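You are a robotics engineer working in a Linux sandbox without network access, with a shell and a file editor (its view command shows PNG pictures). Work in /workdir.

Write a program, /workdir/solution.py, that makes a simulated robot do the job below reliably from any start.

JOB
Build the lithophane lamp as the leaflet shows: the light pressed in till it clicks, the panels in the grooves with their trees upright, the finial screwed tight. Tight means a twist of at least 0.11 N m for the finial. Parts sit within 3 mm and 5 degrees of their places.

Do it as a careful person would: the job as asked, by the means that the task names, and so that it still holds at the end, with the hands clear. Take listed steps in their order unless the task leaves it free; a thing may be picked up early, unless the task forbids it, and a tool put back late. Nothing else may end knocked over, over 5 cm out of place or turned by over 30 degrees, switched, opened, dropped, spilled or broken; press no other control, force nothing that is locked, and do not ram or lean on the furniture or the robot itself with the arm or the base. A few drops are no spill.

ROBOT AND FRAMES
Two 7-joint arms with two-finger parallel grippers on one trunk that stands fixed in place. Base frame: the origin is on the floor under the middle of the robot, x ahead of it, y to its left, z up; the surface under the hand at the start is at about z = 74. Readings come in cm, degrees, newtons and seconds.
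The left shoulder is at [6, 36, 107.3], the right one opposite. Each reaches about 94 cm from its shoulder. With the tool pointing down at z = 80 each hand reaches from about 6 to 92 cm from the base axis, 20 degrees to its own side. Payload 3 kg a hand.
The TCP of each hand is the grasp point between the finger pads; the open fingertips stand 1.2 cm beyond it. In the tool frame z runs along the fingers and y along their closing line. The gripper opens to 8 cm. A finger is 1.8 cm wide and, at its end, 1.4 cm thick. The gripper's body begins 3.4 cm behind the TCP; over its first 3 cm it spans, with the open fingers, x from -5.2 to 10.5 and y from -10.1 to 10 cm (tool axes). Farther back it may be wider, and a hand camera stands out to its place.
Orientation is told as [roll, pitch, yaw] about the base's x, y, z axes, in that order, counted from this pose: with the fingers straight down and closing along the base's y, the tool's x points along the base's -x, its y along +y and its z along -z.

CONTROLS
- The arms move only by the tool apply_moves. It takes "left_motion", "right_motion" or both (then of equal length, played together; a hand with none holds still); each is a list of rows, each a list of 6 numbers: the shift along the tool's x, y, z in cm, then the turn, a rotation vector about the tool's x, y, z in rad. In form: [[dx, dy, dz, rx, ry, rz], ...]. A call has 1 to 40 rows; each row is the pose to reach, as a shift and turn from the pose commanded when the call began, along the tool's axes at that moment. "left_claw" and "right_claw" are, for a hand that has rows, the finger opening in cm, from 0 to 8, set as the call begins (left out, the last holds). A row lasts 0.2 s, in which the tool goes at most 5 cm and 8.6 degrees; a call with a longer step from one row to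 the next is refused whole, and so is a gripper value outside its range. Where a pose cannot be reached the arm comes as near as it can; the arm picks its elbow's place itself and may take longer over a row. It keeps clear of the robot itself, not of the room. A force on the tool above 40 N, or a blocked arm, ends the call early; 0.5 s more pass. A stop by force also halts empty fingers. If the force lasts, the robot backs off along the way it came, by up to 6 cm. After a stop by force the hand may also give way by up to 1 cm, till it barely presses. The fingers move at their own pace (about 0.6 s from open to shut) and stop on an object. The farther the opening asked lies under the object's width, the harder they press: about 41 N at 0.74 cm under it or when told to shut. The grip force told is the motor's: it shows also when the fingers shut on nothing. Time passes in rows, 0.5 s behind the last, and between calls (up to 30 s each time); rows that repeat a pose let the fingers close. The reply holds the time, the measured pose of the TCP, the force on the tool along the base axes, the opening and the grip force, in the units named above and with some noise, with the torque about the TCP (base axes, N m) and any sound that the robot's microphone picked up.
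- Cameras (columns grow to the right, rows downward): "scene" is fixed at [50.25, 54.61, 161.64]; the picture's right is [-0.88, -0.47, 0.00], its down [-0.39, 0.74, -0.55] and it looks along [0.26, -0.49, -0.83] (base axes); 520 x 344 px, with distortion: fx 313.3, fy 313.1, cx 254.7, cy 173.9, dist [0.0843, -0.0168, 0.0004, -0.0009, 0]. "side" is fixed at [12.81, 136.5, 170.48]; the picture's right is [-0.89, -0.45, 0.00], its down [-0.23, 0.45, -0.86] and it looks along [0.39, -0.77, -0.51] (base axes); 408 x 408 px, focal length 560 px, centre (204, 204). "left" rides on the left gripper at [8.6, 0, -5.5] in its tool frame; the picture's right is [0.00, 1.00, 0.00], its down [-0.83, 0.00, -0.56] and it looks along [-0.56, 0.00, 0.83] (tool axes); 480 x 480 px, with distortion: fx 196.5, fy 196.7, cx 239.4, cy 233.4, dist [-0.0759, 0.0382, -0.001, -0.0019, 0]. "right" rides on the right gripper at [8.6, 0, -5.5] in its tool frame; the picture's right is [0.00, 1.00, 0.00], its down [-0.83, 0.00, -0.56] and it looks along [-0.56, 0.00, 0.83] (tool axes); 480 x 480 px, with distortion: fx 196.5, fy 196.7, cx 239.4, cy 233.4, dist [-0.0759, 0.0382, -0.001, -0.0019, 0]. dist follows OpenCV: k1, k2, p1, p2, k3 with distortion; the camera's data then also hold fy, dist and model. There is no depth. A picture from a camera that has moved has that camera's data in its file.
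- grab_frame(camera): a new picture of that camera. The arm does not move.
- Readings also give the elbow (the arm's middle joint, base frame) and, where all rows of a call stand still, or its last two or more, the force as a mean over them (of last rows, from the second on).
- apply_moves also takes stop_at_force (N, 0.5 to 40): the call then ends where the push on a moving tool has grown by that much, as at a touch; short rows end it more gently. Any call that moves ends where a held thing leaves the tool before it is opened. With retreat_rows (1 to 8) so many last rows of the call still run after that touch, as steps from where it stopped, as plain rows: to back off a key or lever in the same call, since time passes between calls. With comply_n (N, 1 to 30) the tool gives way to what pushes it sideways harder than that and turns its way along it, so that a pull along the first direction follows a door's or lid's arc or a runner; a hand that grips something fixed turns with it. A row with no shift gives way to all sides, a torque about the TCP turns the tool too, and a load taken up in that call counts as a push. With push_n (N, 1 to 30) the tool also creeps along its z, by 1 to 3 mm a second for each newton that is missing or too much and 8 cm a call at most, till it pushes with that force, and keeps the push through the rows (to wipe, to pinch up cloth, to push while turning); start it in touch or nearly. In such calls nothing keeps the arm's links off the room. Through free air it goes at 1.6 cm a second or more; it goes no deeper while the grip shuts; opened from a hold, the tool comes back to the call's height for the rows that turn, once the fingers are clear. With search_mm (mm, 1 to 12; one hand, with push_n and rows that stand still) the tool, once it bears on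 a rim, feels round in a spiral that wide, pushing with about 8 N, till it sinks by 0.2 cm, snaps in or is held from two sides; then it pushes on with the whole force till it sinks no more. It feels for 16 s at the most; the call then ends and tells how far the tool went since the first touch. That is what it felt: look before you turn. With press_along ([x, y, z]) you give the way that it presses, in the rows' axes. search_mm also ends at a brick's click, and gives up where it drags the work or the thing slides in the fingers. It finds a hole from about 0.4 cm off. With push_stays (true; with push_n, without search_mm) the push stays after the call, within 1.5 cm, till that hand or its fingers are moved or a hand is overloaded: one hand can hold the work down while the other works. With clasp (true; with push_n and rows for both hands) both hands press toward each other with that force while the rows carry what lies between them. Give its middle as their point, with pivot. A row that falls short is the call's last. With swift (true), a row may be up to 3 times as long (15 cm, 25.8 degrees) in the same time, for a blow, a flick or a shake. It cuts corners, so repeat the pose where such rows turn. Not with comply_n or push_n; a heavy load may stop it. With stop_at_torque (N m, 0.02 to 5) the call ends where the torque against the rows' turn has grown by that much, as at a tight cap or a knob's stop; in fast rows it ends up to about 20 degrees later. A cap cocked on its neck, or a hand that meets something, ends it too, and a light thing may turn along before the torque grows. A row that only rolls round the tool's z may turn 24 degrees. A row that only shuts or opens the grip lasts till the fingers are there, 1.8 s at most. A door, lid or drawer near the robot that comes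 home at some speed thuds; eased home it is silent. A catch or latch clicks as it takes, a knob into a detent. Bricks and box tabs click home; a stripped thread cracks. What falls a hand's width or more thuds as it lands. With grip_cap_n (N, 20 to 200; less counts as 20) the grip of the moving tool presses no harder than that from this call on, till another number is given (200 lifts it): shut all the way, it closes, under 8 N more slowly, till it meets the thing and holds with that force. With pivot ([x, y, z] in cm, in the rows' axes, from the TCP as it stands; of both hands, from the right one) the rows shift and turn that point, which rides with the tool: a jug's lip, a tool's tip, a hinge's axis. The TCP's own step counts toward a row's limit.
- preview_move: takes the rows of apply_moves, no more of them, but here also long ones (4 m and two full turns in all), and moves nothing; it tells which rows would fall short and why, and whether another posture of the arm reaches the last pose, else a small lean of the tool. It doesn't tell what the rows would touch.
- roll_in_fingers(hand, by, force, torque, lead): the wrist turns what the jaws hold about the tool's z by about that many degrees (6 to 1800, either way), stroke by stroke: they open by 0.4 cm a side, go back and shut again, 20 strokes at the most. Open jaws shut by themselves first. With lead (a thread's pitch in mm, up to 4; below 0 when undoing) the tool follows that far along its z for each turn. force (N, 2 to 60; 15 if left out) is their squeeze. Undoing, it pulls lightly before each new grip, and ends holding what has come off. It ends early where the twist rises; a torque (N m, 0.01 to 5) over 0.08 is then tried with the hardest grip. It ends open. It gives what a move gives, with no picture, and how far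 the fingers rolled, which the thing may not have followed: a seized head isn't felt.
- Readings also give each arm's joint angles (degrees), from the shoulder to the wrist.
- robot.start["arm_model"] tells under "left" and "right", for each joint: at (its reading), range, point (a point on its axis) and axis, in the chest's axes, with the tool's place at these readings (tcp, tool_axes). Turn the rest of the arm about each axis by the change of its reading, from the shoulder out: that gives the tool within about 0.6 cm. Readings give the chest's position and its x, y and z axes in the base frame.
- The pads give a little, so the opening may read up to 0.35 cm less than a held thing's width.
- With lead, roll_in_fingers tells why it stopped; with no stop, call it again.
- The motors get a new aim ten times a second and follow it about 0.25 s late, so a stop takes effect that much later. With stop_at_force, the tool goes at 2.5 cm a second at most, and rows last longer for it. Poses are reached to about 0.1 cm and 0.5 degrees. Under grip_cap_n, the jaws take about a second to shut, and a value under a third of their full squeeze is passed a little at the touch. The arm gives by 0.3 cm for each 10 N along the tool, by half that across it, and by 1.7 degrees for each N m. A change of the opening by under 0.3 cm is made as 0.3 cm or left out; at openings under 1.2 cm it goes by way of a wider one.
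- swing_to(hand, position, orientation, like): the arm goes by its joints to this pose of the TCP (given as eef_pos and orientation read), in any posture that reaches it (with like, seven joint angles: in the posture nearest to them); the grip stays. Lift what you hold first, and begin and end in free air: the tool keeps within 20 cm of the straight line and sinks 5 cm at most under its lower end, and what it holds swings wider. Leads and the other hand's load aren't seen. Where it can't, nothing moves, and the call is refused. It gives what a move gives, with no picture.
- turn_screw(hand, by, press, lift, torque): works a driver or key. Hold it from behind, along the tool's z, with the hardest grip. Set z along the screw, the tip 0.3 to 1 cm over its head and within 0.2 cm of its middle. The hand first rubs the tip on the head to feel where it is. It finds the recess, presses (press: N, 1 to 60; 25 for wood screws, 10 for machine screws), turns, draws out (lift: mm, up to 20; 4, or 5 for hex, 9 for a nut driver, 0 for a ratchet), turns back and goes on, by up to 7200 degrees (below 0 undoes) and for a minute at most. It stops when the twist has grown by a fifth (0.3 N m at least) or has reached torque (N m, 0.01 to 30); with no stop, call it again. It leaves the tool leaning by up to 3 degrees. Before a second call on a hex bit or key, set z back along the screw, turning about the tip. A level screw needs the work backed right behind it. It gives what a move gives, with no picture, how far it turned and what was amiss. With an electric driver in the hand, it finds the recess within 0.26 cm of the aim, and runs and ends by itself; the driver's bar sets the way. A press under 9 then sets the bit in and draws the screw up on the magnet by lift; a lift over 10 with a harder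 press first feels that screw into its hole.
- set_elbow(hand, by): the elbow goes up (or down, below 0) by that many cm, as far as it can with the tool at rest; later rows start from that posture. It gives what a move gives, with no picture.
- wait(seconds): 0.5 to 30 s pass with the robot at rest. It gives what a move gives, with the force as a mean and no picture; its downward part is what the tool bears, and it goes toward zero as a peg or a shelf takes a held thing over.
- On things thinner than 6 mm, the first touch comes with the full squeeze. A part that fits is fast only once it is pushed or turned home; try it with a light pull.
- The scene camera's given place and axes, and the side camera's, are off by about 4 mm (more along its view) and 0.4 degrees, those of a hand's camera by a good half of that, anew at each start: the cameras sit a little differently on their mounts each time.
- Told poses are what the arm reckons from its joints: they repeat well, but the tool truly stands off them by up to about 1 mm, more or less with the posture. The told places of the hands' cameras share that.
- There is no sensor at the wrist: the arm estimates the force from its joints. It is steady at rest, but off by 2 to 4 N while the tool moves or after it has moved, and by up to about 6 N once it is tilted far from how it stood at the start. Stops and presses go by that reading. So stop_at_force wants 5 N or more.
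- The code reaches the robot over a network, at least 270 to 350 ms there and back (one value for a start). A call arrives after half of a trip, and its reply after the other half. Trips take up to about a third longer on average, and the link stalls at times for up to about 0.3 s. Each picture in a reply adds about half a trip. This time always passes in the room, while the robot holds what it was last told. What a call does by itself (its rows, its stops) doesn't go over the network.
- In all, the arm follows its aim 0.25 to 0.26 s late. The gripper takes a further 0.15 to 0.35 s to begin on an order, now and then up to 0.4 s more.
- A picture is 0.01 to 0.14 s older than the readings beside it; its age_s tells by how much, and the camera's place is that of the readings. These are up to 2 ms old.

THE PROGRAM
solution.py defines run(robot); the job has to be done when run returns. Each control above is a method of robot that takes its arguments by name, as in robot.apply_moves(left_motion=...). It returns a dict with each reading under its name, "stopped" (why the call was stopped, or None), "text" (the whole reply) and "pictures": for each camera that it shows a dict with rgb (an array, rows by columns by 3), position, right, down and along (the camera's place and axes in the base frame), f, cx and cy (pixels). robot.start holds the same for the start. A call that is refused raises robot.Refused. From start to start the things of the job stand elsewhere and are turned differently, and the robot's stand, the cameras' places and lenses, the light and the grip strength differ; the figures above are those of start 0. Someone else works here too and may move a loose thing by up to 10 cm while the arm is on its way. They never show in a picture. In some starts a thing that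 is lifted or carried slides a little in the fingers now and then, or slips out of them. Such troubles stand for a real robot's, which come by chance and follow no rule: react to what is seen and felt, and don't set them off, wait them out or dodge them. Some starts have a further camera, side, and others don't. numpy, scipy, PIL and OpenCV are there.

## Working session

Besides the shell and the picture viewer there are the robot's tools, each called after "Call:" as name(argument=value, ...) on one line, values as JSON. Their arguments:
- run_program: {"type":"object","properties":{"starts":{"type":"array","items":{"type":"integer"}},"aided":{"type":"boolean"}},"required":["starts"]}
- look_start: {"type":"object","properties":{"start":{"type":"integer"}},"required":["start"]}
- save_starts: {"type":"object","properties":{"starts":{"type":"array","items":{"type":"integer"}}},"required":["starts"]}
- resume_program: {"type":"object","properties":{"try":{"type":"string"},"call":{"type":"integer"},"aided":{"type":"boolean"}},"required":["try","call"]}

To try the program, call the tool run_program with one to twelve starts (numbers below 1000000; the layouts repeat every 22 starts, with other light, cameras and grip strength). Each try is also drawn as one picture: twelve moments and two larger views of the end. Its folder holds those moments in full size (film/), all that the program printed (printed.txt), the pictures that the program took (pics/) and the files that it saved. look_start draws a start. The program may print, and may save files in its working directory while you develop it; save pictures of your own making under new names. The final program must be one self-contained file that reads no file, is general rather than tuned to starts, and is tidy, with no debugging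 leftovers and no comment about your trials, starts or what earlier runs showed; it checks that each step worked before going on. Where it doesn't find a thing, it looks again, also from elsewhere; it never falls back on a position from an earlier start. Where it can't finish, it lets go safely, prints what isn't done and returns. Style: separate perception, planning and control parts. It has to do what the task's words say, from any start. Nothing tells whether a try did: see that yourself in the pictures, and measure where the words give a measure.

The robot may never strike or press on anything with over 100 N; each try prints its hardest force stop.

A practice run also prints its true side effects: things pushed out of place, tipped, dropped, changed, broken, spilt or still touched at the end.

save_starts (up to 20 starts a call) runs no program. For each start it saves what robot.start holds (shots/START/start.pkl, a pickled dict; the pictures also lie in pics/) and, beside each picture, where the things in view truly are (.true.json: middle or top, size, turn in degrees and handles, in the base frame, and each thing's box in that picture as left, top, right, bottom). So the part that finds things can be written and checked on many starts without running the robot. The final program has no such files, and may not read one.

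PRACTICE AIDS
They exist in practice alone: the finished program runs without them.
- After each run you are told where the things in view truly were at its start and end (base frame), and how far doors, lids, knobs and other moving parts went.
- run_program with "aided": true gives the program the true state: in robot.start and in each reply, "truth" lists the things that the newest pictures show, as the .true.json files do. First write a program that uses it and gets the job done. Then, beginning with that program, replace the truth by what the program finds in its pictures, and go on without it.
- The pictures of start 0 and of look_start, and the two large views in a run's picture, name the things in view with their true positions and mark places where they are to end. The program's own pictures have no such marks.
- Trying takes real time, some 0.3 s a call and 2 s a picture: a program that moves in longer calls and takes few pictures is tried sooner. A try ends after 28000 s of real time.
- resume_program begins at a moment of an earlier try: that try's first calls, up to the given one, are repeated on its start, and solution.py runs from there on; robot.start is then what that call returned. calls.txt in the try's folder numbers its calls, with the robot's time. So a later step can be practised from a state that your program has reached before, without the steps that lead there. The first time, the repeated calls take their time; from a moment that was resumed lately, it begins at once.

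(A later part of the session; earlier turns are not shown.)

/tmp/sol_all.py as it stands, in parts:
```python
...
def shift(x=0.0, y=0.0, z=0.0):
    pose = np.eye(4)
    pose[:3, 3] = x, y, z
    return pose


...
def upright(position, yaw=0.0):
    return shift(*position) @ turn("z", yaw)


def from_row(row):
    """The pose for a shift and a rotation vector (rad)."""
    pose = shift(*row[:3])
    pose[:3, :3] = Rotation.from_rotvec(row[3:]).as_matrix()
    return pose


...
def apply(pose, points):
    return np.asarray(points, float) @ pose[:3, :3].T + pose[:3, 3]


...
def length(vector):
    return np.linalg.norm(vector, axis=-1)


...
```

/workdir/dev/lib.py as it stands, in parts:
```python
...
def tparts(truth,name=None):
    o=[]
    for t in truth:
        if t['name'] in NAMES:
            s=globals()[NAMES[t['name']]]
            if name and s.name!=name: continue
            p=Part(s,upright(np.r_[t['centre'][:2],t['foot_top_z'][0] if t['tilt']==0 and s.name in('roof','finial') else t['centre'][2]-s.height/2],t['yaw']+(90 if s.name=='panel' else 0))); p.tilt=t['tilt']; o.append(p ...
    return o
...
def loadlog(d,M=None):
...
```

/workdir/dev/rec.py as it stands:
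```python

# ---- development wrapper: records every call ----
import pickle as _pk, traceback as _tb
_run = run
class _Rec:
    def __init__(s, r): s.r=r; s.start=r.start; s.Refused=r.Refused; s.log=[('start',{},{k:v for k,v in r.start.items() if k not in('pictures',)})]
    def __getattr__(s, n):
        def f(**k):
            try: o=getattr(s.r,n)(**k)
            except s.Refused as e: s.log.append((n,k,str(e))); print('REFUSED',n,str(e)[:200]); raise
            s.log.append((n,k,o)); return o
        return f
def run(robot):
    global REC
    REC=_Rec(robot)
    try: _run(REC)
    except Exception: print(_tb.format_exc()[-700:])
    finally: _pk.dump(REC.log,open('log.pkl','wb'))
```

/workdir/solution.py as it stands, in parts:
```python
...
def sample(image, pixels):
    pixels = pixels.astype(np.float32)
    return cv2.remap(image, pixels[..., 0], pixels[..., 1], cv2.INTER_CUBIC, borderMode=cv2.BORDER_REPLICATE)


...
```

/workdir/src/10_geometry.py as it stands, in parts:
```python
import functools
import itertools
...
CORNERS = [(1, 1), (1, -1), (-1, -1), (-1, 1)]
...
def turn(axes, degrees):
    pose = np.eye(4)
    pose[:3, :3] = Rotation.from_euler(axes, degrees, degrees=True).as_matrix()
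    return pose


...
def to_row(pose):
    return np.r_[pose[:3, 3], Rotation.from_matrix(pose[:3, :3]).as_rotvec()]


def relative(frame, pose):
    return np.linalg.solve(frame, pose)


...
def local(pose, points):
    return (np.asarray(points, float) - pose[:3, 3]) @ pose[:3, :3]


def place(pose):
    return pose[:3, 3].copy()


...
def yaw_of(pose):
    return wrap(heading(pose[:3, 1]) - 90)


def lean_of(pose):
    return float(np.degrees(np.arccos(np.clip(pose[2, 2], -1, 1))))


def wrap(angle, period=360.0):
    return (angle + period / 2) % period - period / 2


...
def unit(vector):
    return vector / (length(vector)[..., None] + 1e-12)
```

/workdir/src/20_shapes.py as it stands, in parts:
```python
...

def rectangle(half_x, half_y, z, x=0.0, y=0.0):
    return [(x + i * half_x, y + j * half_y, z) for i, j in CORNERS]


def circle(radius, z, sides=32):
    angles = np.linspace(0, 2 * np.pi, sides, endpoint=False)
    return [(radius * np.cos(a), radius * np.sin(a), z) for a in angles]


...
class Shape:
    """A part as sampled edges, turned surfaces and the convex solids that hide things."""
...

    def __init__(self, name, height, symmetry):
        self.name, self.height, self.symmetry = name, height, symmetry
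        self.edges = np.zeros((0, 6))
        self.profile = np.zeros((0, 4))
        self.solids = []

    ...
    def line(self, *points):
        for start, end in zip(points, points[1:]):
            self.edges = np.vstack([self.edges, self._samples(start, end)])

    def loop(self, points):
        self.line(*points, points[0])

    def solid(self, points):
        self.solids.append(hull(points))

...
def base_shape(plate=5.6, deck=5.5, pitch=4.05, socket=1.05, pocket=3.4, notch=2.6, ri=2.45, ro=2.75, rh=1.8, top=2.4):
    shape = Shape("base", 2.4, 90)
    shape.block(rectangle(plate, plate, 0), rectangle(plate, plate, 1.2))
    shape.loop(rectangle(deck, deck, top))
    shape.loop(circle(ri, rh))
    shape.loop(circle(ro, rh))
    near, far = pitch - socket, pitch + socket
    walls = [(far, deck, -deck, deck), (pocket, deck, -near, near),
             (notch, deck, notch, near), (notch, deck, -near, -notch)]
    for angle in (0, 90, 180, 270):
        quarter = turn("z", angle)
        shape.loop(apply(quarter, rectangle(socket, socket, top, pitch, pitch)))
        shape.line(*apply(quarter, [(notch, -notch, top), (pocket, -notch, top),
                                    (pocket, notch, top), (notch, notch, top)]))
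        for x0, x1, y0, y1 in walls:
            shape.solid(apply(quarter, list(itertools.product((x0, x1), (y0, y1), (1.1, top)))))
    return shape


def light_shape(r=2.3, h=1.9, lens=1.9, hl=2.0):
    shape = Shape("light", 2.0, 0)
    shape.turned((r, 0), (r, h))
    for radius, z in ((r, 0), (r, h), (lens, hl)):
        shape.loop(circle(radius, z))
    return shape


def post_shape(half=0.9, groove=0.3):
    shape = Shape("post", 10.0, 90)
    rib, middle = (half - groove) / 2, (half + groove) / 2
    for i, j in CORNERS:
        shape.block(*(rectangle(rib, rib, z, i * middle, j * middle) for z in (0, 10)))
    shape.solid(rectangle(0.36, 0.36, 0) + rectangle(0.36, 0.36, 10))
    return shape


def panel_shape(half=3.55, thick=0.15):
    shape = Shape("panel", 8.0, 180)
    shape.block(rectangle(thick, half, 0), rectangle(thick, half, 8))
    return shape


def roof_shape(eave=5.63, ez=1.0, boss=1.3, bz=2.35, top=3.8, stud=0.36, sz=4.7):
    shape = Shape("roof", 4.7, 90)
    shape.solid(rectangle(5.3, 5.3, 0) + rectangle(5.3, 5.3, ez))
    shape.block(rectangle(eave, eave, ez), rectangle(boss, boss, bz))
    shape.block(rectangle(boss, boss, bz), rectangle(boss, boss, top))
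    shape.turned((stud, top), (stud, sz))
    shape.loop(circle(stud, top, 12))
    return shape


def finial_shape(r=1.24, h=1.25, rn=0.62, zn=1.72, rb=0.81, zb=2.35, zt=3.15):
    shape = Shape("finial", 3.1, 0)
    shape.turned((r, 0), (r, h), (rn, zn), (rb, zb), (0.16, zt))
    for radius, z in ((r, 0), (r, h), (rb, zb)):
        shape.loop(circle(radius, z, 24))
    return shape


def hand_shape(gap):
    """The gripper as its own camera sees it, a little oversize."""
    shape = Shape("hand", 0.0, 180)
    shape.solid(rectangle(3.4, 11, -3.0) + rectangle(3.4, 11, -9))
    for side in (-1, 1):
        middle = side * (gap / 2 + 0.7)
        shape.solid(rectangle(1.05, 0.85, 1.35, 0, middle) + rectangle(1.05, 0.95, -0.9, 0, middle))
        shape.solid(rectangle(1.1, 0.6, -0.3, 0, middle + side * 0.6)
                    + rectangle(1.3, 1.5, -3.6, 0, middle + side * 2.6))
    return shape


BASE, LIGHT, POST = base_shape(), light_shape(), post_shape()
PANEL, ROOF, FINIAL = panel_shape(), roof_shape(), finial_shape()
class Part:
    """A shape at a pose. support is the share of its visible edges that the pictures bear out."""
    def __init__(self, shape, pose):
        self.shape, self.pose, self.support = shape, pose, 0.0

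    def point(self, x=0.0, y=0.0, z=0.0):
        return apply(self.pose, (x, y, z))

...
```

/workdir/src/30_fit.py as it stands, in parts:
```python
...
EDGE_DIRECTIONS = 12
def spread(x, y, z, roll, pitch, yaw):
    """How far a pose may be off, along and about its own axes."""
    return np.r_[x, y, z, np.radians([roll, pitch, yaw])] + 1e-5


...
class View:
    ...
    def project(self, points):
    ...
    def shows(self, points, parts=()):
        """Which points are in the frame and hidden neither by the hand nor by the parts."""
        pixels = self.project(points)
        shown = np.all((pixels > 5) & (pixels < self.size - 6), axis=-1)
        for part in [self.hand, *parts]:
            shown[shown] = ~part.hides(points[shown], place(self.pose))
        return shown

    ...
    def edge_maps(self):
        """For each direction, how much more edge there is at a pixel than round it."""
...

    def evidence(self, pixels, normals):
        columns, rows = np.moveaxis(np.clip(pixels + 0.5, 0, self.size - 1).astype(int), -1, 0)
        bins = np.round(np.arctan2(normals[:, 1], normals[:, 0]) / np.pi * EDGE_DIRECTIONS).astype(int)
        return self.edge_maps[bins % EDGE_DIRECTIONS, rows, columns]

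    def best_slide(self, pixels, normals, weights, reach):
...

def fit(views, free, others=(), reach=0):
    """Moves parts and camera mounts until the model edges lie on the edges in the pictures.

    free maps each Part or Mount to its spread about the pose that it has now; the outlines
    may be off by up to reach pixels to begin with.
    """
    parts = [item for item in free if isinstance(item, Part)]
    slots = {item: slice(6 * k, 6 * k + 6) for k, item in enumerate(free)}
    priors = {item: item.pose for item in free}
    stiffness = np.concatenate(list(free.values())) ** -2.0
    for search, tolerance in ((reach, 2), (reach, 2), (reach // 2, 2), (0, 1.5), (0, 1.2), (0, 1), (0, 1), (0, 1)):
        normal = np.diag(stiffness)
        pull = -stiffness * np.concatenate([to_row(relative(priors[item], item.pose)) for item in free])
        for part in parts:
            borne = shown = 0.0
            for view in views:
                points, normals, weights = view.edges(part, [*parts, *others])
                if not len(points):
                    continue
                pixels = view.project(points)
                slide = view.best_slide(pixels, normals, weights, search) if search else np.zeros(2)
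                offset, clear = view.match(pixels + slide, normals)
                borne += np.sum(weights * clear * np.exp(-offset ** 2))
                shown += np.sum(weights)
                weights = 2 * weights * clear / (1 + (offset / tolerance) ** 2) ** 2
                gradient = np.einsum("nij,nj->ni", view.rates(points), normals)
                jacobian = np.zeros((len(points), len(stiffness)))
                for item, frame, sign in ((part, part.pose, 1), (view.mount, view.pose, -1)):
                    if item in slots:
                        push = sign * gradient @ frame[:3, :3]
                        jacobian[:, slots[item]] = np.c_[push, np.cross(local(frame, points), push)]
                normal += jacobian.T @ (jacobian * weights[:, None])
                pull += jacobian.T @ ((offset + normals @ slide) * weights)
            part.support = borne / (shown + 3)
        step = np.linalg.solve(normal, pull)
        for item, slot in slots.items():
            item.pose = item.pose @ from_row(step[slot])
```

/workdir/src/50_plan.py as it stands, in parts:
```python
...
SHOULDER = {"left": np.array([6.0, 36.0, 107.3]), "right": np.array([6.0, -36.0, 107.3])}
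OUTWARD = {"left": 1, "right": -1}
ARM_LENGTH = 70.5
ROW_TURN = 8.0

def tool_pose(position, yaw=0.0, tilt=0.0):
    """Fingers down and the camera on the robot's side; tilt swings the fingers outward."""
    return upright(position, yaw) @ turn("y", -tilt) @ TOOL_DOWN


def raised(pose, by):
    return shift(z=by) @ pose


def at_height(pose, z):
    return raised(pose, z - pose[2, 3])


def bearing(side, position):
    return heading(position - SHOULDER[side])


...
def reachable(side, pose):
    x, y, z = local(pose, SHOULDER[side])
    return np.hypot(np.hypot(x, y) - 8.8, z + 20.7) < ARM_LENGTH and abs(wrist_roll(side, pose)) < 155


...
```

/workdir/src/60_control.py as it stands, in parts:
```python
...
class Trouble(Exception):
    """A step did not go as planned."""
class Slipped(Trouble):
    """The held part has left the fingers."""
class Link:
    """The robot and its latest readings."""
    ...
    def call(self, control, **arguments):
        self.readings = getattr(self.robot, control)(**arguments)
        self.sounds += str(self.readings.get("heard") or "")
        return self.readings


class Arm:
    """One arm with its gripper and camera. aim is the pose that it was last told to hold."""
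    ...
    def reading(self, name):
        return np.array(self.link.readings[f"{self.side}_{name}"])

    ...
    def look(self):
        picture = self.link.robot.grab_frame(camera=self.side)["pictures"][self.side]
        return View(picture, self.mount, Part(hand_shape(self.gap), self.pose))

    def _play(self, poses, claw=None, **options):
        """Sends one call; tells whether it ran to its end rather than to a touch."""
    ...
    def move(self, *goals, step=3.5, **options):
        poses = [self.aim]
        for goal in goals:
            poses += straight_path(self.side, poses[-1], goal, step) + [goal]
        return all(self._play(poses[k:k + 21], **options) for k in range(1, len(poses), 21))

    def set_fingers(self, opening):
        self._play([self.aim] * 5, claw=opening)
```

View /workdir/view/a.png

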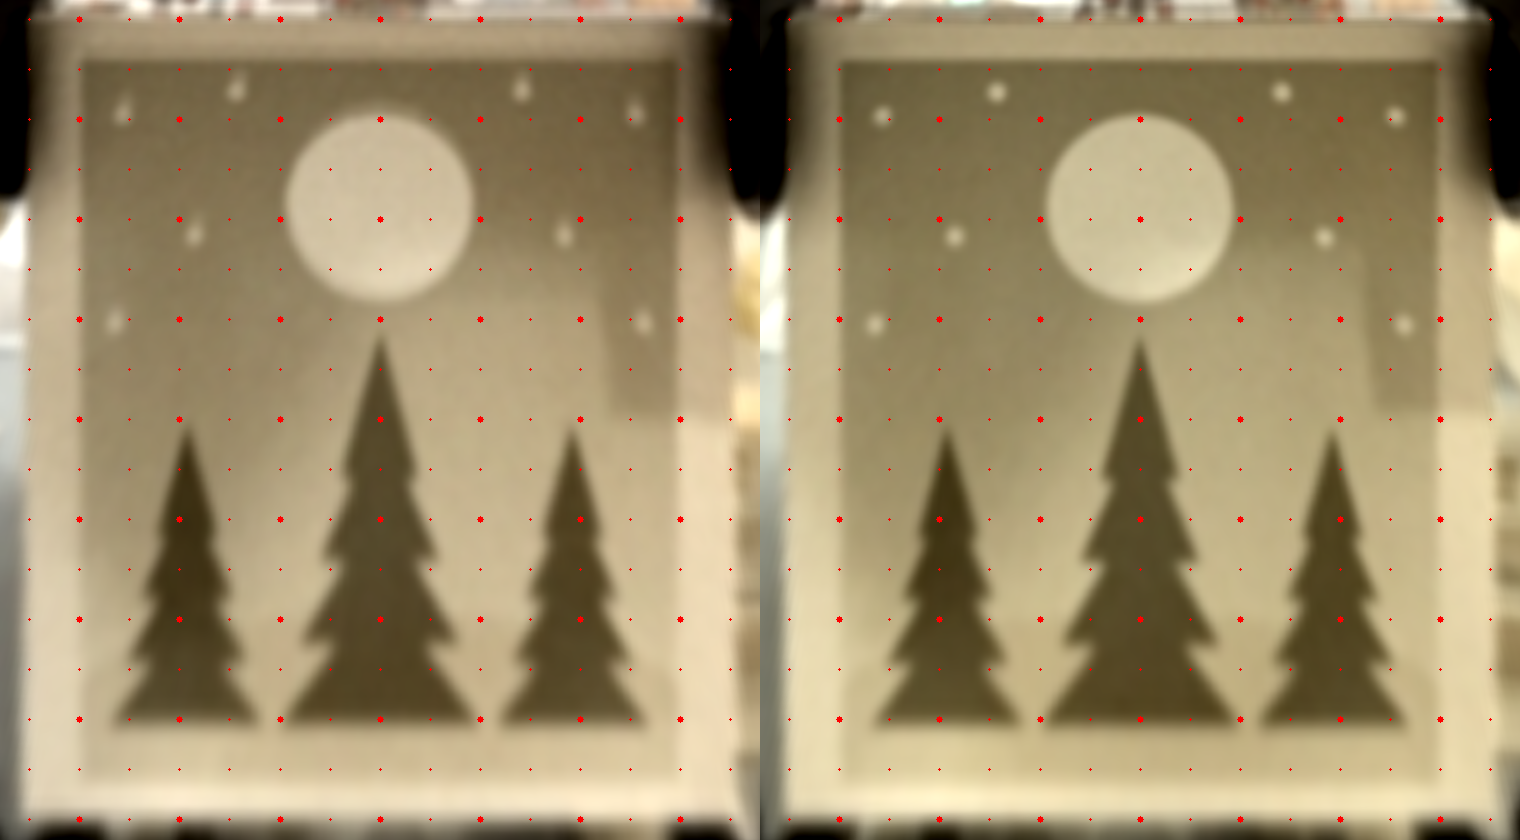

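```bash
cd /workdir && python - <<'EOF'
s=open('/workdir/src/20_shapes.py').read()
a=s.index('def panel_shape'); b=s.index('def roof_shape')
s=s[:a]+'''def panel_shape(half=3.55, thick=0.15, fw=3.0, ft=7.63, mz=6.15, mr=0.94, tz=0.95, ty=1.92, ts=0.77):
    shape = Shape("panel", 8.0, 180, CREAM)
    shape.block(rectangle(thick, half, 0), rectangle(thick, half, 8))
    for x in (-thick, thick):
        shape.line((x, -fw, 3), (x, -fw, ft), (x, fw, ft), (x, fw, 3))
        shape.loop([(x, y, mz + z) for y, z, _ in circle(mr, 0, 24)])
        for trunk, size in ((-ty, ts), (0, 1), (ty, ts)):
            for side, bough in itertools.product((-1, 1), TREE):
                shape.line(*[(x, trunk + side * size * y, tz + size * z) for y, z in bough])
    return shape


'''+s[b:]
s=s.replace('''def rectangle(''','''# Colours as the mean and the scatter of log(R / G), log(G / B) and log(brightness / median).
BROWN = (0.30, 0.27, -0.8), (0.13, 0.16, 1.0)
BLACK = (0.07, 0.13, -1.5), (0.16, 0.20, 0.7)
CREAM = (0.08, 0.21, -0.3), (0.11, 0.12, 1.0)
WHITE = (0.04, 0.16, 0.4), (0.09, 0.16, 0.6)
GOLD = (0.20, 0.80, 0.0), (0.16, 0.30, 1.0)

TREE = [[(0, 3.95), (0.37, 2.45)], [(0.27, 2.45), (0.58, 1.63)], [(0.38, 1.63), (0.79, 0.81)],
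        [(0.47, 0.81), (1, 0), (0, 0)]]


def rectangle(''',1)
s=s.replace("def __init__(self, name, height, symmetry):\n        self.name, self.height, self.symmetry = name, height, symmetry","def __init__(self, name, height=0.0, symmetry=0, colour=None):\n        self.name, self.height, self.symmetry, self.colour = name, height, symmetry, colour")
for n,c in (('"base", 2.4, 90','BROWN'),('"light", 2.0, 0','WHITE'),('"post", 10.0, 90','BLACK'),('"roof", 4.7, 90','BROWN'),('"finial", 3.1, 0','GOLD')): s=s.replace(n,n+', '+c)
s=s.replace('Shape("hand", 0.0, 180)','Shape("hand")')
s+='''def slab(top):
    """Hides what lies below a height, as the slots of the rack do."""
    shape = Shape("slab")
    shape.solid(rectangle(200, 200, 0) + rectangle(200, 200, top))
    return Part(shape, np.eye(4))


'''
open('/workdir/src/20_shapes.py','w').write(s)
s=open('/workdir/src/30_fit.py').read()
s=s.replace('''    def evidence(self, pixels, normals):
        columns, rows = np.moveaxis(np.clip(pixels + 0.5, 0, self.size - 1).astype(int), -1, 0)
        bins = np.round(np.arctan2(normals[:, 1], normals[:, 0]) / np.pi * EDGE_DIRECTIONS).astype(int)
        return self.edge_maps[bins % EDGE_DIRECTIONS, rows, columns]
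''','''    def _cells(self, pixels):
        cells = np.clip(pixels + 0.5, 0, self.size - 1).astype(int)
        return cells[..., 1], cells[..., 0]

    def evidence(self, pixels, normals):
        bins = np.round(np.arctan2(normals[:, 1], normals[:, 0]) / np.pi * EDGE_DIRECTIONS).astype(int)
        return self.edge_maps[(bins % EDGE_DIRECTIONS, *self._cells(pixels))]

    @functools.cached_property
    def hues(self):
        red, green, blue = np.moveaxis(np.log(self.image + 8), -1, 0)
        brightness = length(self.image) + 1
        return np.dstack([red - green, green - blue, np.log(brightness / np.median(brightness))])

    def likeness(self, points, colour):
        """From 0 to 1, how much the picture has this colour at each point."""
        return np.exp(-0.5 * length((self.hues[self._cells(self.project(points))] - colour[0]) / colour[1]) ** 2)
''')
s=s.replace('''            borne = shown = 0.0
''','').replace('''                borne += np.sum(weights * clear * np.exp(-offset ** 2))
                shown += np.sum(weights)
''','').replace('''            part.support = borne / (shown + 3)
''','').replace('''            item.pose = item.pose @ from_row(step[slot])
''','''            item.pose = item.pose @ from_row(step[slot])
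    for part in parts:
        part.support = edge_scores(views, part, np.zeros((1, 3)), [*parts, *others])[0]
''')
s=s.replace('''def fit(views''','''def edge_scores(views, part, shifts, others=(), most=1000):
    """How well the pictures bear out the part's edges, for each shift of it."""
    total, weight = np.zeros(len(shifts)), 10.0
    for view in views:
        points, normals, weights = view.edges(part, others)
        stride = len(points) // most + 1
        pixels = view.project(points[::stride] + shifts[:, None])
        total += view.evidence(pixels, normals[::stride]) @ weights[::stride] * stride
        weight += weights[::stride].sum() * stride
    return total / weight


def colour_scores(views, part, shifts):
    """How well the pictures bear out the part's colour, for each shift of it."""
    edges = part.shape.edges[:, :3]
    inner = 0.55 * edges[::len(edges) // 16] + 0.45 * np.array([0, 0, part.shape.height / 2])
    points = apply(part.pose, inner) + shifts[:, None]
    total, weight = 0.0, 3.0
    for view in views:
        shown = view.shows(points)
        total += np.sum(view.likeness(points, part.shape.colour) * shown, axis=1)
        weight += shown.sum(axis=1)
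    return total / weight


def fit(views''')
open('/workdir/src/30_fit.py','w').write(s)
EOF
cat > src/40_find.py <<'EOF'
def grid(low, high, step):
    """Level shifts that cover a rectangle."""
    return np.mgrid[low[0]:high[0] + 1e-6:step, low[1]:high[1] + 1e-6:step, 0:1].reshape(3, -1).T


def search(views, shape, height, low, high, others=(), count=4):
    """The likeliest parts of this shape that stand at a height within a rectangle, best first."""
    spots = grid(low, high, 1.2)
    colours = colour_scores(views, Part(shape, shift(z=height)), spots)
    chosen = np.argsort(-colours)[:900]
    chosen = chosen[colours[chosen] > max(0.2, 0.6 * colours.max())]
    fine = grid((-0.45, -0.45), (0.45, 0.45), 0.3)
    blocks = spots[chosen] // 7.2
    width = length(shape.edges[:, :2]).max()
    candidates = []
    for block in np.unique(blocks, axis=0):
        members = chosen[np.all(blocks == block, axis=1)]
        middle = spots[members].mean(axis=0)
        shifts = (spots[members, None] + fine - middle).reshape(-1, 3)
        for yaw in np.arange(0, shape.symmetry or 1, min(15, 40 / width)):
            part = Part(shape, upright(middle + (0, 0, height), yaw))
            scores = edge_scores(views, part, shifts, others, most=100).reshape(len(members), -1)
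            candidates += [(row.max() * (0.5 + colours[member]), *(spots[member] + fine[row.argmax()])[:2], yaw)
                           for member, row in zip(members, scores)]
    found = []
    for _, x, y, yaw in sorted(candidates, reverse=True):
        if len(found) == count:
            break
        if all(length(part.point()[:2] - (x, y)) > 3 for part in found):
            part = Part(shape, upright((x, y, height), yaw))
            fit(views, {part: spread(0.3, 0.3, 0.2, 0, 0, 5 if shape.symmetry else 0)}, others)
            part.colour = colour_scores(views, part, np.zeros((1, 3)))[0]
            found.append(part)
    return found


EOF
cat > /tmp/t7.py <<'EOF'
import sys; sys.path.insert(0,'/workdir/dev')
from lib import *
import time
for i in (11,12,13):
    V,M,log=loadlog(f'runs/014_start{i}'); T=tparts(log[0][2]['truth'])
    for sh,vs,z,n in ((BASE,[1],74,3),(ROOF,[1],74.6,3),(LIGHT,[1],74.6,3),(FINIAL,[1],74.6,3),(POST,[0,17,18],74.6,7),(PANEL,[0,17,18],74.6,7)):
        t=time.time(); F=search([V[k] for k in vs],sh,z,(50,-45),(93,60),[slab(76.4)] if n>3 else [],n)
        print(i,sh.name,'%.1fs'%(time.time()-t),' | '.join('%.2f c%.2f e%.1f'%(p.support,p.colour,min(length(p.point()-q.point()) for q in T if q.shape is sh)) for p in F))
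EOF
python /tmp/t7.py
```

```text
11 base 1.2s 0.31 c0.65 e0.4 | 0.09 c0.65 e31.8 | 0.06 c0.59 e32.0
11 roof 0.7s 0.29 c0.51 e0.7 | 0.16 c0.67 e33.1 | 0.13 c0.57 e2.3
11 light 0.1s 0.24 c0.76 e0.3 | 0.11 c0.76 e4.1 | 0.11 c0.35 e48.5
11 finial 0.1s 0.21 c0.82 e0.3
11 post 1.6s 0.24 c0.67 e0.3 | 0.23 c0.65 e0.1 | 0.20 c0.64 e0.3 | 0.20 c0.65 e0.3 | 0.10 c0.41 e3.4 | 0.06 c0.50 e15.5 | 0.07 c0.43 e3.0
11 panel 2.9s 0.30 c0.72 e0.3 | 0.16 c0.79 e0.3 | 0.18 c0.66 e0.4 | 0.17 c0.70 e0.3 | 0.15 c0.55 e11.5 | 0.09 c0.52 e18.8 | 0.11 c0.70 e12.1
12 base 1.4s 0.27 c0.59 e0.6 | 0.09 c0.56 e30.9 | 0.07 c0.62 e3.4
12 roof 0.7s 0.30 c0.57 e0.8 | 0.18 c0.69 e32.6 | 0.12 c0.65 e5.2
12 light 0.2s 0.26 c0.69 e0.4 | 0.10 c0.70 e3.7 | 0.10 c0.44 e49.5
12 finial 0.1s 0.20 c0.82 e0.4
12 post 1.8s 0.29 c0.66 e0.4 | 0.23 c0.59 e0.3 | 0.20 c0.69 e0.6 | 0.14 c0.61 e0.2 | 0.11 c0.35 e3.8 | 0.10 c0.47 e2.8 | 0.08 c0.38 e8.2
12 panel 3.6s 0.32 c0.72 e0.5 | 0.26 c0.61 e0.4 | 0.21 c0.70 e0.4 | 0.18 c0.65 e0.3 | 0.13 c0.67 e18.5 | 0.14 c0.78 e14.0 | 0.16 c0.56 e3.4
13 base 1.5s 0.21 c0.70 e0.7 | 0.13 c0.70 e29.0 | 0.10 c0.65 e3.3
13 roof 0.7s 0.23 c0.53 e1.0 | 0.15 c0.76 e29.7 | 0.11 c0.60 e4.8
13 light 0.2s 0.21 c0.77 e0.7 | 0.11 c0.66 e46.8 | 0.10 c0.77 e3.4
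13 finial 0.1s 0.15 c0.81 e0.6
13 post 1.7s 0.27 c0.66 e0.2 | 0.24 c0.62 e0.2 | 0.16 c0.69 e0.6 | 0.18 c0.55 e0.2 | 0.11 c0.49 e3.4 | 0.09 c0.55 e3.1 | 0.03 c0.49 e25.7
13 panel 5.8s 0.13 c0.48 e17.5 | 0.28 c0.65 e0.3 | 0.22 c0.60 e11.5 | 0.15 c0.77 e0.5 | 0.19 c0.65 e0.4 | 0.25 c0.51 e0.3 | 0.05 c0.57 e19.7
```

```bash
cd /workdir && python - <<'EOF'
s=open('/workdir/src/40_find.py').read()
a=s.index('    found = []')
s=s[:a]+'''    found = []
    for _, x, y, yaw in sorted(candidates, reverse=True):
        if len(found) == count:
            break
        if all(length(part.point()[:2] - (x, y)) > 3 for part in found):
            part = Part(shape, upright((x, y, height), yaw))
            fit(views, {part: spread(0.3, 0.3, 0.2, 0, 0, 5 if shape.symmetry else 0)}, others)
            found.append(part)
    return sorted((part for part in found if is_seen(views, part)), key=lambda part: -part.support)


def picture_contrast(views, panel):
    """How much brighter than the sky the moon is, and how much darker the treetops are."""
    moon = [(y, 6.15) for y in (-0.5, 0.5, -1.4, 1.4)]
    trees = [(y, 2.9) for y in (-1, 1, 0, 0)]
    ratios = []
    for view in views:
        x = 0.15 * np.sign(local(panel.pose, place(view.pose))[0])
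        for spots in (moon, trees):
            points = apply(panel.pose, [(x, y, z) for y, z in spots])
            if view.shows(points).all():
                levels = np.log(length(sample(view.image, view.project(points))[0]) + 10)
                ratios.append(min(levels[:2] - levels[2:]))
    return np.median(ratios) if ratios else 0.0


def is_seen(views, part):
    """Whether edges and colour bear a fitted part out."""
    part.colour = colour_scores(views, part, np.zeros((1, 3)))[0]
    return part.support > 0.13 and part.colour > 0.25


def track(views, part, leeway, others=(), shifts=None):
    """Fits a part near its last pose, after trying it at some shifts; tells whether it is there."""
    if shifts is not None:
        part.pose = shift(*shifts[np.argmax(edge_scores(views, part, shifts, others, most=250))]) @ part.pose
    fit(views, {part: leeway}, others)
    return is_seen(views, part)


'''
open('/workdir/src/40_find.py','w').write(s)
EOF
cat >> src/50_plan.py <<'EOF'
def viewpoint(target, yaw, distance, tilt=0.0):
    """The tool pose that aims the hand camera at a point."""
    return tool_pose(target, yaw, tilt) @ shift(*-(CAMERA_PLACE + distance * CAMERA_AXIS))


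def clearance(pose, opening, obstacles):
    """The least distance between the gripper and the edges of some parts."""
    points = local(pose, np.vstack([apply(part.pose, part.shape.edges[:, :3]) for part in obstacles]))
    points[:, 1] = abs(points[:, 1])
    boxes = [((-5.2, 0, -40), (10.5, 10.1, -3.4)),
             ((-1.2, 0, -3.4), (1.2, opening / 2 + 3.5, -1.0)),
             ((-0.9, 0, -1.0), (0.9, opening / 2 + 1.4, 1.2))]
    return min(length(points - np.clip(points, low, high)).min() for low, high in boxes)


def approach(point, opening, obstacles, yaws=range(0, 360, 15), rise=0.0):
    """The arm and the tool pose that suit a point best: in reach, clear of things and near to plumb."""
    options = []
    for side, yaw in itertools.product(SHOULDER, yaws):
        off_line = abs(wrap(yaw - bearing(side, point)))
        for tilt in range(0, 33, 4):
            pose = tool_pose(point, yaw, tilt)
            if off_line < 110 and reachable(side, pose) and reachable(side, raised(pose, rise)):
                room = min(clearance(pose, opening, obstacles), 1.5) if obstacles else 1.5
                cost = tilt / 10 + off_line / 90 + length(point - SHOULDER[side]) / 10 - 3 * room
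                if room > 0.1:
                    options.append((cost, side, pose))
                break
    return min(options, key=lambda option: option[0])[1:] if options else None


def squared(part, yaw):
    """The same pose of a symmetric part, told with the yaw that is nearest to the given one."""
    change = yaw - yaw_of(part.pose)
    if part.shape.symmetry:
        change -= wrap(change, part.shape.symmetry)
    return part.pose @ turn("z", change)


def setting_down(side, seat, grip):
    """The tool pose that brings a part, held at grip, to a seat with the wrist most at ease."""
    yaw = bearing(side, seat.point()) - (30 * OUTWARD[side] if seat.shape is PANEL else 0)
    return squared(seat, yaw) @ np.linalg.inv(grip)


EOF
sed -i 's/^ROW_TURN = 8.0/ROW_TURN = 8.0\nCAMERA_PLACE = np.array([8.6, 0.0, -5.5])\nCAMERA_AXIS = np.array([-0.56, 0.0, 0.83])/' src/50_plan.py
cat >> src/60_control.py <<'EOF'
    def feel(self, goal, step=0.3, force=6):
        """Moves slowly until it touches something; tells whether it came through without."""
        return self.move(goal, step=step, stop_at_force=force)

    def travel(self, goal, **options):
        """Goes up, across above everything on the table, and down."""
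        height = max(TRAVEL_HEIGHT, min(goal[2, 3], self.aim[2, 3]))
        over = [at_height(pose, max(height, pose[2, 3])) for pose in (self.aim, goal)]
        self.move(*over, goal, **options)


EOF
python - <<'EOF'
s=open('/workdir/src/60_control.py').read()
s=s.replace("claw=opening)\n\n\n    def feel","claw=opening)\n\n    def feel")
open('/workdir/src/60_control.py','w').write(s)
EOF
cat > src/70_job.py <<'EOF'
# --------------------------------------------------------------------------------------
# The job
# --------------------------------------------------------------------------------------

TABLE = 74.0
BOARD = TABLE + 0.6
TRAVEL_HEIGHT = TABLE + 22
WORK_SPOT = np.array([59.0, 2.0, TABLE])
RACK = slab(TABLE + 2.4)
POST_PITCH = 4.05

# grip: height of the TCP over the part's foot; opening and width: of the fingers before and on it;
# depth: how far the part goes in once it has entered its seat; seat: height of that over the base's foot
Handling = collections.namedtuple("Handling", "grip opening width depth seat")
HANDLING = {LIGHT: Handling(2.1, 6.5, 4.5, 0.6, 1.2), POST: Handling(8.8, 4.0, 1.8, 1.2, 1.2),
            PANEL: Handling(7.5, 8.0, 7.1, 8.8, 2.4), ROOF: Handling(3.8, 5.0, 2.6, 0.7, 10.5),
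            FINIAL: Handling(1.5, 4.5, 2.45, 0.9, 14.3)}


class Job:
    def __init__(self, robot):
        self.link = Link(robot)
        self.arms = {side: Arm(self.link, side) for side in SHOULDER}
        self.arm = self.arms["left"]
        self.base = None
        self.built = []
        self.loose = []
        self.held = self.grip = self.origin = None

    # ---- looking ----

    def use(self, side):
        """Parks the other arm and goes on with this one."""
        if self.arm.side != side:
            self.park()
            self.arm = self.arms[side]

    def park(self):
        self.arm.travel(tool_pose((50, 33 * OUTWARD[self.arm.side], TABLE + 28)))

    def sweep(self, side, x=80):
        """Pictures of one arm's half of the table."""
        self.use(side)
        views = []
        for y in (36, 21, 6):
            self.arm.travel(viewpoint((x, y * OUTWARD[side] + 4, TABLE), 0, 32, 6), claw=8)
            views.append(self.arm.look())
        return views

    def spot(self, views, shape):
        """The parts of a shape that stand apart from the lamp."""
        racked = shape in (POST, PANEL)
        found = search(views, shape, TABLE if shape is BASE else BOARD, (45, -50), (93, 60),
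                       [RACK] if racked else [], 7 if racked else 3)
        if self.built:
            found = [part for part in found if abs(local(self.base.pose, part.point())[:2]).max() > 6]
        if shape is PANEL:
            found = [part for part in found if picture_contrast(views, part) > 0.02]
        return found[:(4 if racked else 1) - sum(part.shape is shape for part in self.built)]

    def survey(self):
        sweeps = [self.sweep(side) for side in ("right", "left")]
        for shape in (BASE, LIGHT, POST, PANEL, ROOF, FINIAL):
            self.loose += max((self.spot(views, shape) for views in sweeps),
                              key=lambda parts: sum(part.support for part in parts))

    def find(self, shape):
        """The nearest loose part of a shape; looks over the table again if none is known."""
        sides = sorted(self.arms, key=lambda side: side != self.arm.side)
        for x, side in itertools.product((80, 68, 86), sides):
            if any(part.shape is shape for part in self.loose):
                break
            self.loose += self.spot(self.sweep(side, x), shape)
        known = [part for part in self.loose if part.shape is shape]
        if not known:
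            raise Trouble(f"no {shape.name} is to be seen")
        return min(known, key=lambda part: part.point()[0])

    def calibrate(self, side):
        """Finds how this arm's camera is mounted, from pictures of the base all round."""
        self.use(side)
        middle = self.base.point()
        centre = middle + 3 * unit((SHOULDER[side] - middle) * (1, 1, 0))
        stations = [(0, 20), (80, 10), (0, 10), (-85, 10), (-170, 10), (-170, 21), (-80, 21)]
        poses = [tool_pose(centre + (0, 0, z), bearing(side, middle) + yaw * OUTWARD[side]) for yaw, z in stations]
        self.arm.travel(poses[0], claw=8)
        self.arm.mount.pose = np.eye(4)
        views = []
        for pose in poses:
            self.arm.move(pose)
            views.append(self.arm.look())
        self.fit_lamp(views, {self.arm.mount: spread(0.2, 0.2, 0.35, 0.25, 0.25, 0.25)}, reach=14)
        if min(edge_scores([view], self.base, np.zeros((1, 3)), self.built)[0] for view in views) < 0.13:
            raise Trouble("the pictures of the base disagree")

    def fit_lamp(self, views, more=None, reach=6):
        """Fits the base; what is built on it goes along."""
        before = self.base.pose
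        hiding = self.built + [self.held] * bool(self.held)
        fit(views, {self.base: spread(0.5, 0.5, 0.05, 0.1, 0.1, 3), **(more or {})}, hiding, reach)
        for part in self.built:
            part.pose = self.base.pose @ relative(before, part.pose)
        if self.base.support < 0.1:
            raise Trouble("the base is not where it was")

    def inspect(self):
        """Measures the lamp as it stands, from two sides."""
        arm = self.arm
        top = max(part.point(z=part.shape.height)[2] for part in self.built)
        target = self.base.point(z=max(top - TABLE - 5, 2))
        yaw = yaw_of(squared(self.base, bearing(arm.side, target)))
        poses = [viewpoint(target, yaw - angle * OUTWARD[arm.side], 19) for angle in (0, 90)]
        views = []
        for pose in sorted(poses, key=lambda pose: abs(wrap(yaw_of(pose) - yaw_of(arm.aim)))):
            arm.move(at_height(arm.aim, max(pose[2, 3], arm.aim[2, 3])))
            arm.move(pose, claw=8)
            views.append(arm.look())
        self.fit_lamp(views)
        fit(views, {part: spread(0.1, 0.1, 0.1, 0.7, 0.7, 2 if part.shape.symmetry else 0) for part in self.built},
            [self.base])
        return views

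    # ---- handling ----

    def reach_for(self, point, opening, ignored=(), **options):
        obstacles = [part for part in [self.base, *self.built, *self.loose] if part not in ignored]
        plan = approach(point, opening, obstacles, **options)
        if plan is None:
            raise Trouble("no hand can get there")
        self.use(plan[0])
        return plan[1]

    def plan_grasp(self, part):
        handling = HANDLING[part.shape]
        point = part.point(z=handling.grip)
        yaws = yaw_of(part.pose) + np.arange(0, 360, part.shape.symmetry or 15)
        return self.reach_for(point, handling.opening, [part], yaws=yaws, rise=TRAVEL_HEIGHT - point[2])

    def pick(self, shape):
        handling, part = HANDLING[shape], self.find(shape)
        self.loose.remove(part)
        hover = raised(self.plan_grasp(part), 4)
        self.arm.travel(hover, claw=8)
        for _ in range(3):
            hiding = self.loose + [RACK] * (shape in (POST, PANEL))
            leeway = spread(0.2, 0.2, 0.1, 0.3, 0.3, 5 if shape.symmetry else 0)
            if not track([self.arm.look()], part, leeway, hiding, grid((-1.5, -1.5), (1.5, 1.5), 0.08)):
                raise Trouble(f"the {shape.name} is not where it was")
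            grasp = self.plan_grasp(part)
            if length(to_row(relative(hover, raised(grasp, 4)))) < 1.2:
                break
            hover = raised(grasp, 4)
            self.arm.travel(hover, claw=8)
        arm = self.arm
        arm.move(raised(grasp, 3), claw=handling.opening)
        if not arm.feel(grasp, step=0.4) and arm.pose[2, 3] > grasp[2, 3] + 0.4:
            raise Trouble(f"the fingers met something over the {shape.name}")
        arm.set_fingers(0)
        if abs(arm.gap - handling.width) > 0.4:
            arm.set_fingers(handling.opening)
            raise Trouble(f"the fingers missed the {shape.name}")
        self.held, self.origin = part, part.pose
        self.grip = relative(arm.pose, squared(part, yaw_of(arm.pose)))
        self.grip[1, 3] = 0
        arm.move(raised(grasp, 3), step=1)

    def watch_held(self):
        """Measures how the held part sits in the fingers now."""
        arm, held = self.arm, self.held
        if arm.gap < HANDLING[held.shape].width - 0.8:
            raise Slipped(f"the {held.shape.name} has left the fingers")
        view = arm.look()
        held.pose = arm.pose @ self.grip
        shifts = np.arange(-1.5, 0.5, 0.04)[:, None] * (0, 0, 1)
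        leeway = spread(0.06, 0.05, 0.2, 0.4, 1, 1 if held.shape.symmetry else 0)
        if track([view], held, leeway, [self.base, *self.built], shifts):
            self.grip = relative(arm.pose, held.pose)
        held.pose = arm.pose @ self.grip
        return view

    def seat_of(self, shape, spot):
        """Where a part belongs, and where it has to enter between the posts as they stand."""
        x, y = spot
        seat = self.base.pose @ upright((x * POST_PITCH, y * POST_PITCH, HANDLING[shape].seat), 90 * (y != 0))
        entry = raised(seat, HANDLING[shape].depth)
        guides = self.guides(shape, entry)
        if guides:
            entry[:2, 3] = np.mean([part.point(z=part.shape.height)[:2] for part in guides], axis=0)
        return Part(shape, seat), Part(shape, entry)

    def guides(self, shape, pose):
        """The built parts that a part is fitted to."""
        kind, count = {PANEL: (POST, 2), ROOF: (POST, 4), FINIAL: (ROOF, 1)}.get(shape, (None, 0))
        parts = [part for part in self.built if part.shape is kind]
        return sorted(parts, key=lambda part: length(part.point() - place(pose)))[:count]

    def insert(self, spot):
        """Lowers the held part into its seat; where it meets a rim, it lifts it and aims anew."""
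        arm, shape = self.arm, self.held.shape
        seat, entry = self.seat_of(shape, spot)
        arm.travel(raised(setting_down(arm.side, entry, self.grip), 2.2))
        for nudge in [(0, 0), (0, 0), (0.12, 0), (-0.12, 0), (0, 0.12), (0, -0.12)]:
            view = self.watch_held()
            self.fit_lamp([view])
            seat, entry = self.seat_of(shape, spot)
            entry.pose = entry.pose @ shift(*nudge)
            entered = setting_down(arm.side, entry, self.grip)
            arm.feel(raised(entered, 0.5), step=0.4)
            self.note("aim", entry)
            arm.feel(raised(entered, -min(HANDLING[shape].depth + 0.25, 1.5)), step=0.15)
            if shape is PANEL and arm.pose[2, 3] < entered[2, 3] - 1.2:
                arm.feel(at_height(entered, entry.point()[2] + 1.75), step=0.4)
            self.watch_held()
            sunk = entry.point()[2] - self.held.point()[2]
            self.note("sunk", sunk)
            if sunk > {LIGHT: -0.3, POST: 0.8, PANEL: 3.5, ROOF: 0.45, FINIAL: -0.2}[shape]:
                return seat
            arm.move(raised(arm.aim, max(sunk, 0) + 1), step=1)
        raise Trouble(f"the {shape.name} does not go in")

    def note(self, *a):
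        pass

    def release(self):
        part, self.held = self.held, None
        self.arm.set_fingers(HANDLING[part.shape].opening)
        return part

    def check(self, part, seat):
        """Makes sure that a part that has been let go sits in its seat."""
        wanted = relative(self.base.pose, seat.pose)
        part.pose = at_height(upright(part.point(), yaw_of(part.pose)), seat.point()[2])
        self.built.append(part)
        views = self.inspect()
        error = length(part.point() - place(self.base.pose @ wanted))
        self.note("check", part, error)
        if not is_seen(views, part) or error > 0.4:
            self.built.remove(part)
            raise Trouble(f"the {part.shape.name} does not sit in its place")

    def install(self, shape, spot=(0, 0)):
        if not self.held:
            self.pick(shape)
        seat = self.insert(spot)
        self.check(self.release(), seat)

    # ---- the steps ----

    def find_base(self):
        self.base = self.find(BASE)
        self.loose.remove(self.base)
        self.base.pose = at_height(self.base.pose, TABLE)
        self.calibrate(min(SHOULDER, key=lambda side: length(SHOULDER[side] - self.base.point())))

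    def click_light(self):
        light = self.built[0]
        touch = self.reach_for(light.point(z=LIGHT.height + 1.25), 0, [light, self.base])
        arm = self.arm
        arm.move(raised(touch, 2), claw=0)
        arm.feel(raised(touch, -0.3))
        self.link.sounds = ""
        arm.feel(raised(arm.aim, -1.3), step=0.07, force=28)
        arm.move(raised(touch, 2), step=1)
        self.note("click", self.link.sounds)
        if not self.link.sounds:
            raise Trouble("the light has not clicked")

    def fetch_base(self):
        """Carries the base by its light to where both hands reach it."""
        light = self.built[0]
        grasp = self.reach_for(light.point(z=2.4), 6, [light, self.base])
        arm = self.arm
        arm.move(raised(grasp, 2.5), claw=6)
        arm.set_fingers(6)
        arm.feel(raised(grasp, -0.2), step=0.2)
        arm.move(raised(arm.aim, 0.08))
        arm.set_fingers(0)
        start = arm.pose
        grip = relative(start, squared(self.base, yaw_of(start)))
        goal = upright((*WORK_SPOT[:2], self.base.point()[2])) @ np.linalg.inv(grip)
        arm.move(raised(start, 1.5), step=0.5)
        self.note("lifted", arm.look())
        arm.move(shift(-10) @ raised(start, 1.5), raised(goal, 1.5), step=1.5)
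        arm.feel(raised(goal, -0.1), step=0.2)
        arm.set_fingers(6)
        moved = goal @ np.linalg.inv(start)
        for part in (self.base, light):
            part.pose = moved @ part.pose
        self.inspect()

    def twist(self, degrees):
        """Turns the finial on a little, and tells the twist that it held against."""
        arm = self.arm
        arm.set_fingers(0)
        arm._play([arm.aim @ turn("z", angle) for angle in np.linspace(0, degrees, 12)])
        self.link.call("wait", seconds=1)
        loaded = arm.reading("torque")[2]
        arm.set_fingers(4)
        self.link.call("wait", seconds=1)
        return abs(loaded - arm.reading("torque")[2])

    def screw_finial(self):
        if not self.held:
            self.pick(FINIAL)
        seat = self.insert((0, 0))
        arm, finial = self.arm, self.held
        self.held = None
        for _ in range(10):
            home = arm.aim
            reply = self.link.call("roll_in_fingers", hand=arm.side, by=540, force=15, torque=0.16, lead=1.25)
            arm.aim = arm.pose
            view = arm.look()
            track([view], finial, spread(0.05, 0.05, 0.2, 1, 1, 0), self.built, np.arange(-0.6, 0.2, 0.03)[:, None] * (0, 0, 1))
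            self.note("roll", finial, reply, home)
            arm.move(tool_pose(finial.point(z=1.5), yaw_of(home)))
            if "rose" in reply["text"]:
                break
        for _ in range(3):
            held = self.twist(10)
            self.note("twist", held)
            if held > 0.15:
                break
        self.check(finial, seat)

    def steps(self):
        yield "look over the table", self.survey
        yield "find the base", self.find_base
        yield "put the light in", functools.partial(self.install, LIGHT)
        yield "press the light till it clicks", self.click_light
        yield "bring the base within reach", self.fetch_base
        yield "measure the base", functools.partial(self.calibrate, "right")
        for spot in CORNERS:
            yield f"put in the post at {spot}", functools.partial(self.install, POST, spot)
        for spot in ((1, 0), (0, 1), (0, -1), (-1, 0)):
            yield f"put in the panel at {spot}", functools.partial(self.install, PANEL, spot)
        yield "put the roof on", functools.partial(self.install, ROOF)
        yield "screw the finial tight", self.screw_finial

    def attempt(self, name, step):
        for _ in range(3):
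            try:
                step()
                return True
            except Trouble as trouble:
                print(f"{name}: {trouble}")
                self.note("trouble", name, trouble)
                if isinstance(trouble, Slipped):
                    self.held = None
        return False


def run(robot):
    job = Job(robot)
    for name, step in job.steps():
        if not job.attempt(name, step):
            print("not done:", name)
            break
    job.park()
EOF
sed -i 's/^import functools$/import collections\nimport functools/' src/10_geometry.py
cat > dev/spy.py <<'EOF'

# ---- development: estimates against truth ----
import time as _time
np.set_printoptions(precision=2,suppress=True,linewidth=200)
_N={'base':'lamp base','light':'puck light','post':'grooved post','panel':'picture panel','roof':'lamp roof','finial':'finial'}
_out=open('spy.txt','w')
def _say(*a):
    t=[o['time_s'] for n,k,o in REC.log if isinstance(o,dict) and 'time_s' in o][-1]
    print(len(REC.log)-1,t,*a,file=_out,flush=True)
def _cmp(p):
    o=REC.log[-1][2]; c=p.point(z=p.shape.height/2); T=[t for t in (o.get('truth') or []) if t['name']==_N[p.shape.name]]
    s='%s %s s%.2f c%.2f'%(p.shape.name,c,p.support,getattr(p,'colour',0))
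    if T:
        t=min(T,key=lambda t:length(t['centre']-c)); s+=' err %s yaw %.1f lean %.1f/%s'%(c-t['centre'],wrap(yaw_of(p.pose)-t['yaw'],90) if p.shape.symmetry else 0,lean_of(p.pose),t['tilt'])
    return s
def _note(self,*a):
    b=[]
    for x in a:
        if isinstance(x,Part): x=_cmp(x)
        elif isinstance(x,dict): x=[l for l in x['text'].split('\n') if not l.startswith(('left_','right_','chest','time_s','left joints','right joints'))]
        elif isinstance(x,np.ndarray) and x.shape==(4,4): x=to_row(relative(x,self.arm.pose))
        elif isinstance(x,float): x=round(x,3)
        b.append(x)
    _say('##',*b)
Job.note=_note
_fit=fit
def fit(views,free,*a,**k):
    _fit(views,free,*a,**k)
    for p in free:
        _say('   ',_cmp(p) if isinstance(p,Part) else ('mount',to_row(p.pose)*[1,1,1,57.3,57.3,57.3]))
def _wrap(name):
    f=getattr(Job,name)
    def g(self,*a,**k):
        _say(name,*[x.name if isinstance(x,Shape) else x for x in a if isinstance(x,(Shape,str,tuple,int))]); return f(self,*a,**k)
    setattr(Job,name,g)
for _n in ('spot','calibrate','inspect','pick','watch_held','insert','sweep'): _wrap(_n)
_call=Link.call
def _c(self,control,**k):
    o=_call(self,control,**k)
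    if o['stopped'] or o.get('heard') or 'reach' in o['text']:
        h='left' if 'left_motion' in k or k.get('hand')=='left' else 'right'
        _say('  !',o[h+'_eef_pos'],o[h+'_force'],(o['stopped'] or '')[15:90],o.get('heard') or '','REACH'*('reach' in o['text']))
    return o
Link.call=_c
EOF
cat > dev/mk.sh <<'EOF'
cd /workdir && cat src/[0-8]*.py $1 dev/spy.py dev/rec.py > solution.py && python -c "import ast;ast.parse(open('solution.py').read())"
EOF
sh dev/mk.sh
```

```text
(no output)
```

Call:
run_program(starts=[13], aided=true)

```text
start 13: the program ran to its end; ended at 225 s after 96 calls; force stops 0; side effects: none; picture: runs/015_start13/film.png
truly, at the start (base frame, cm): lamp base middle [78.1, 12.1, 75.2], turned -99.0 degrees; grooved post middle [76.1, -18.5, 79.6], turned -95.0 degrees; picture panel middle [74.5, -7.9, 78.6], turned -95.0 degrees; grooved post middle [84.5, -19.2, 79.6], turned -95.0 degrees; picture panel middle [78.9, -8.2, 78.6], turned -95.0 degrees; grooved post middle [75.5, -26.5, 79.6], turned -95.0 degrees; picture panel middle [83.3, -8.6, 78.6], turned -95.0 degrees; grooved post middle [83.8, -27.2, 79.6], turned -95.0 degrees; picture panel middle [87.7, -8.9, 78.6], turned -95.0 degrees; lamp roof middle [80.4, 41.6, 76.9], turned -94.0 degrees; puck light middle [83.9, 26.3, 75.6], turned -94.0 degrees; finial middle [74.9, 26.9, 76.1], turned -94.0 degrees; lamp roof board middle [80.0, 35.6, 74.3], turned -94.0 degrees; lamp panel board middle [80.4, -16.9, 75.2], turned -95.0 degrees
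truly, at the end (base frame, cm): lamp base middle [59.1, 2.0, 75.2], turned -90.0 degrees; grooved post middle [76.1, -18.5, 79.6], turned -95.0 degrees; picture panel middle [74.5, -7.9, 78.6], turned -95.0 degrees; grooved post middle [84.5, -19.2, 79.6], turned -95.0 degrees; picture panel middle [78.9, -8.2, 78.6], turned -95.0 degrees; grooved post middle [75.5, -26.5, 79.6], turned -95.0 degrees; picture panel middle [83.3, -8.6, 78.6], turned -95.0 degrees; grooved post middle [83.9, -27.1, 79.6], turned -94.0 degrees; picture panel middle [87.7, -8.9, 78.6], turned -95.0 degrees; lamp roof middle [80.4, 41.6, 76.9], turned -94.0 degrees; puck light middle [59.1, 2.0, 76.2], turned -104.0 degrees; finial middle [74.9, 26.9, 76.1], turned -94.0 degrees; lamp roof board middle [80.0, 35.6, 74.3], turned -94.0 degrees; orange t-shirt middle [81.1, -47.2, 77.6], its own corners (two of the hem, then the upper outer ends) [[81.6, -55.1, 74.5], [80.7, -47.9, 74.5], [90.9, -42.2, 74.5], [73.4, -52.6, 74.5]], the middle of its top edge [83.4, -38.8, 74.9], 21% lying open; laundry bin middle [82.0, -47.5, 78.2], turned 0.0 degrees; lamp panel board middle [80.4, -16.9, 75.2], turned -95.0 degrees
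put in the post at (1, 1): the post is not where it was
put in the post at (1, 1): the post is not where it was
put in the post at (1, 1): the fingers missed the post
not done: put in the post at (1, 1)
```

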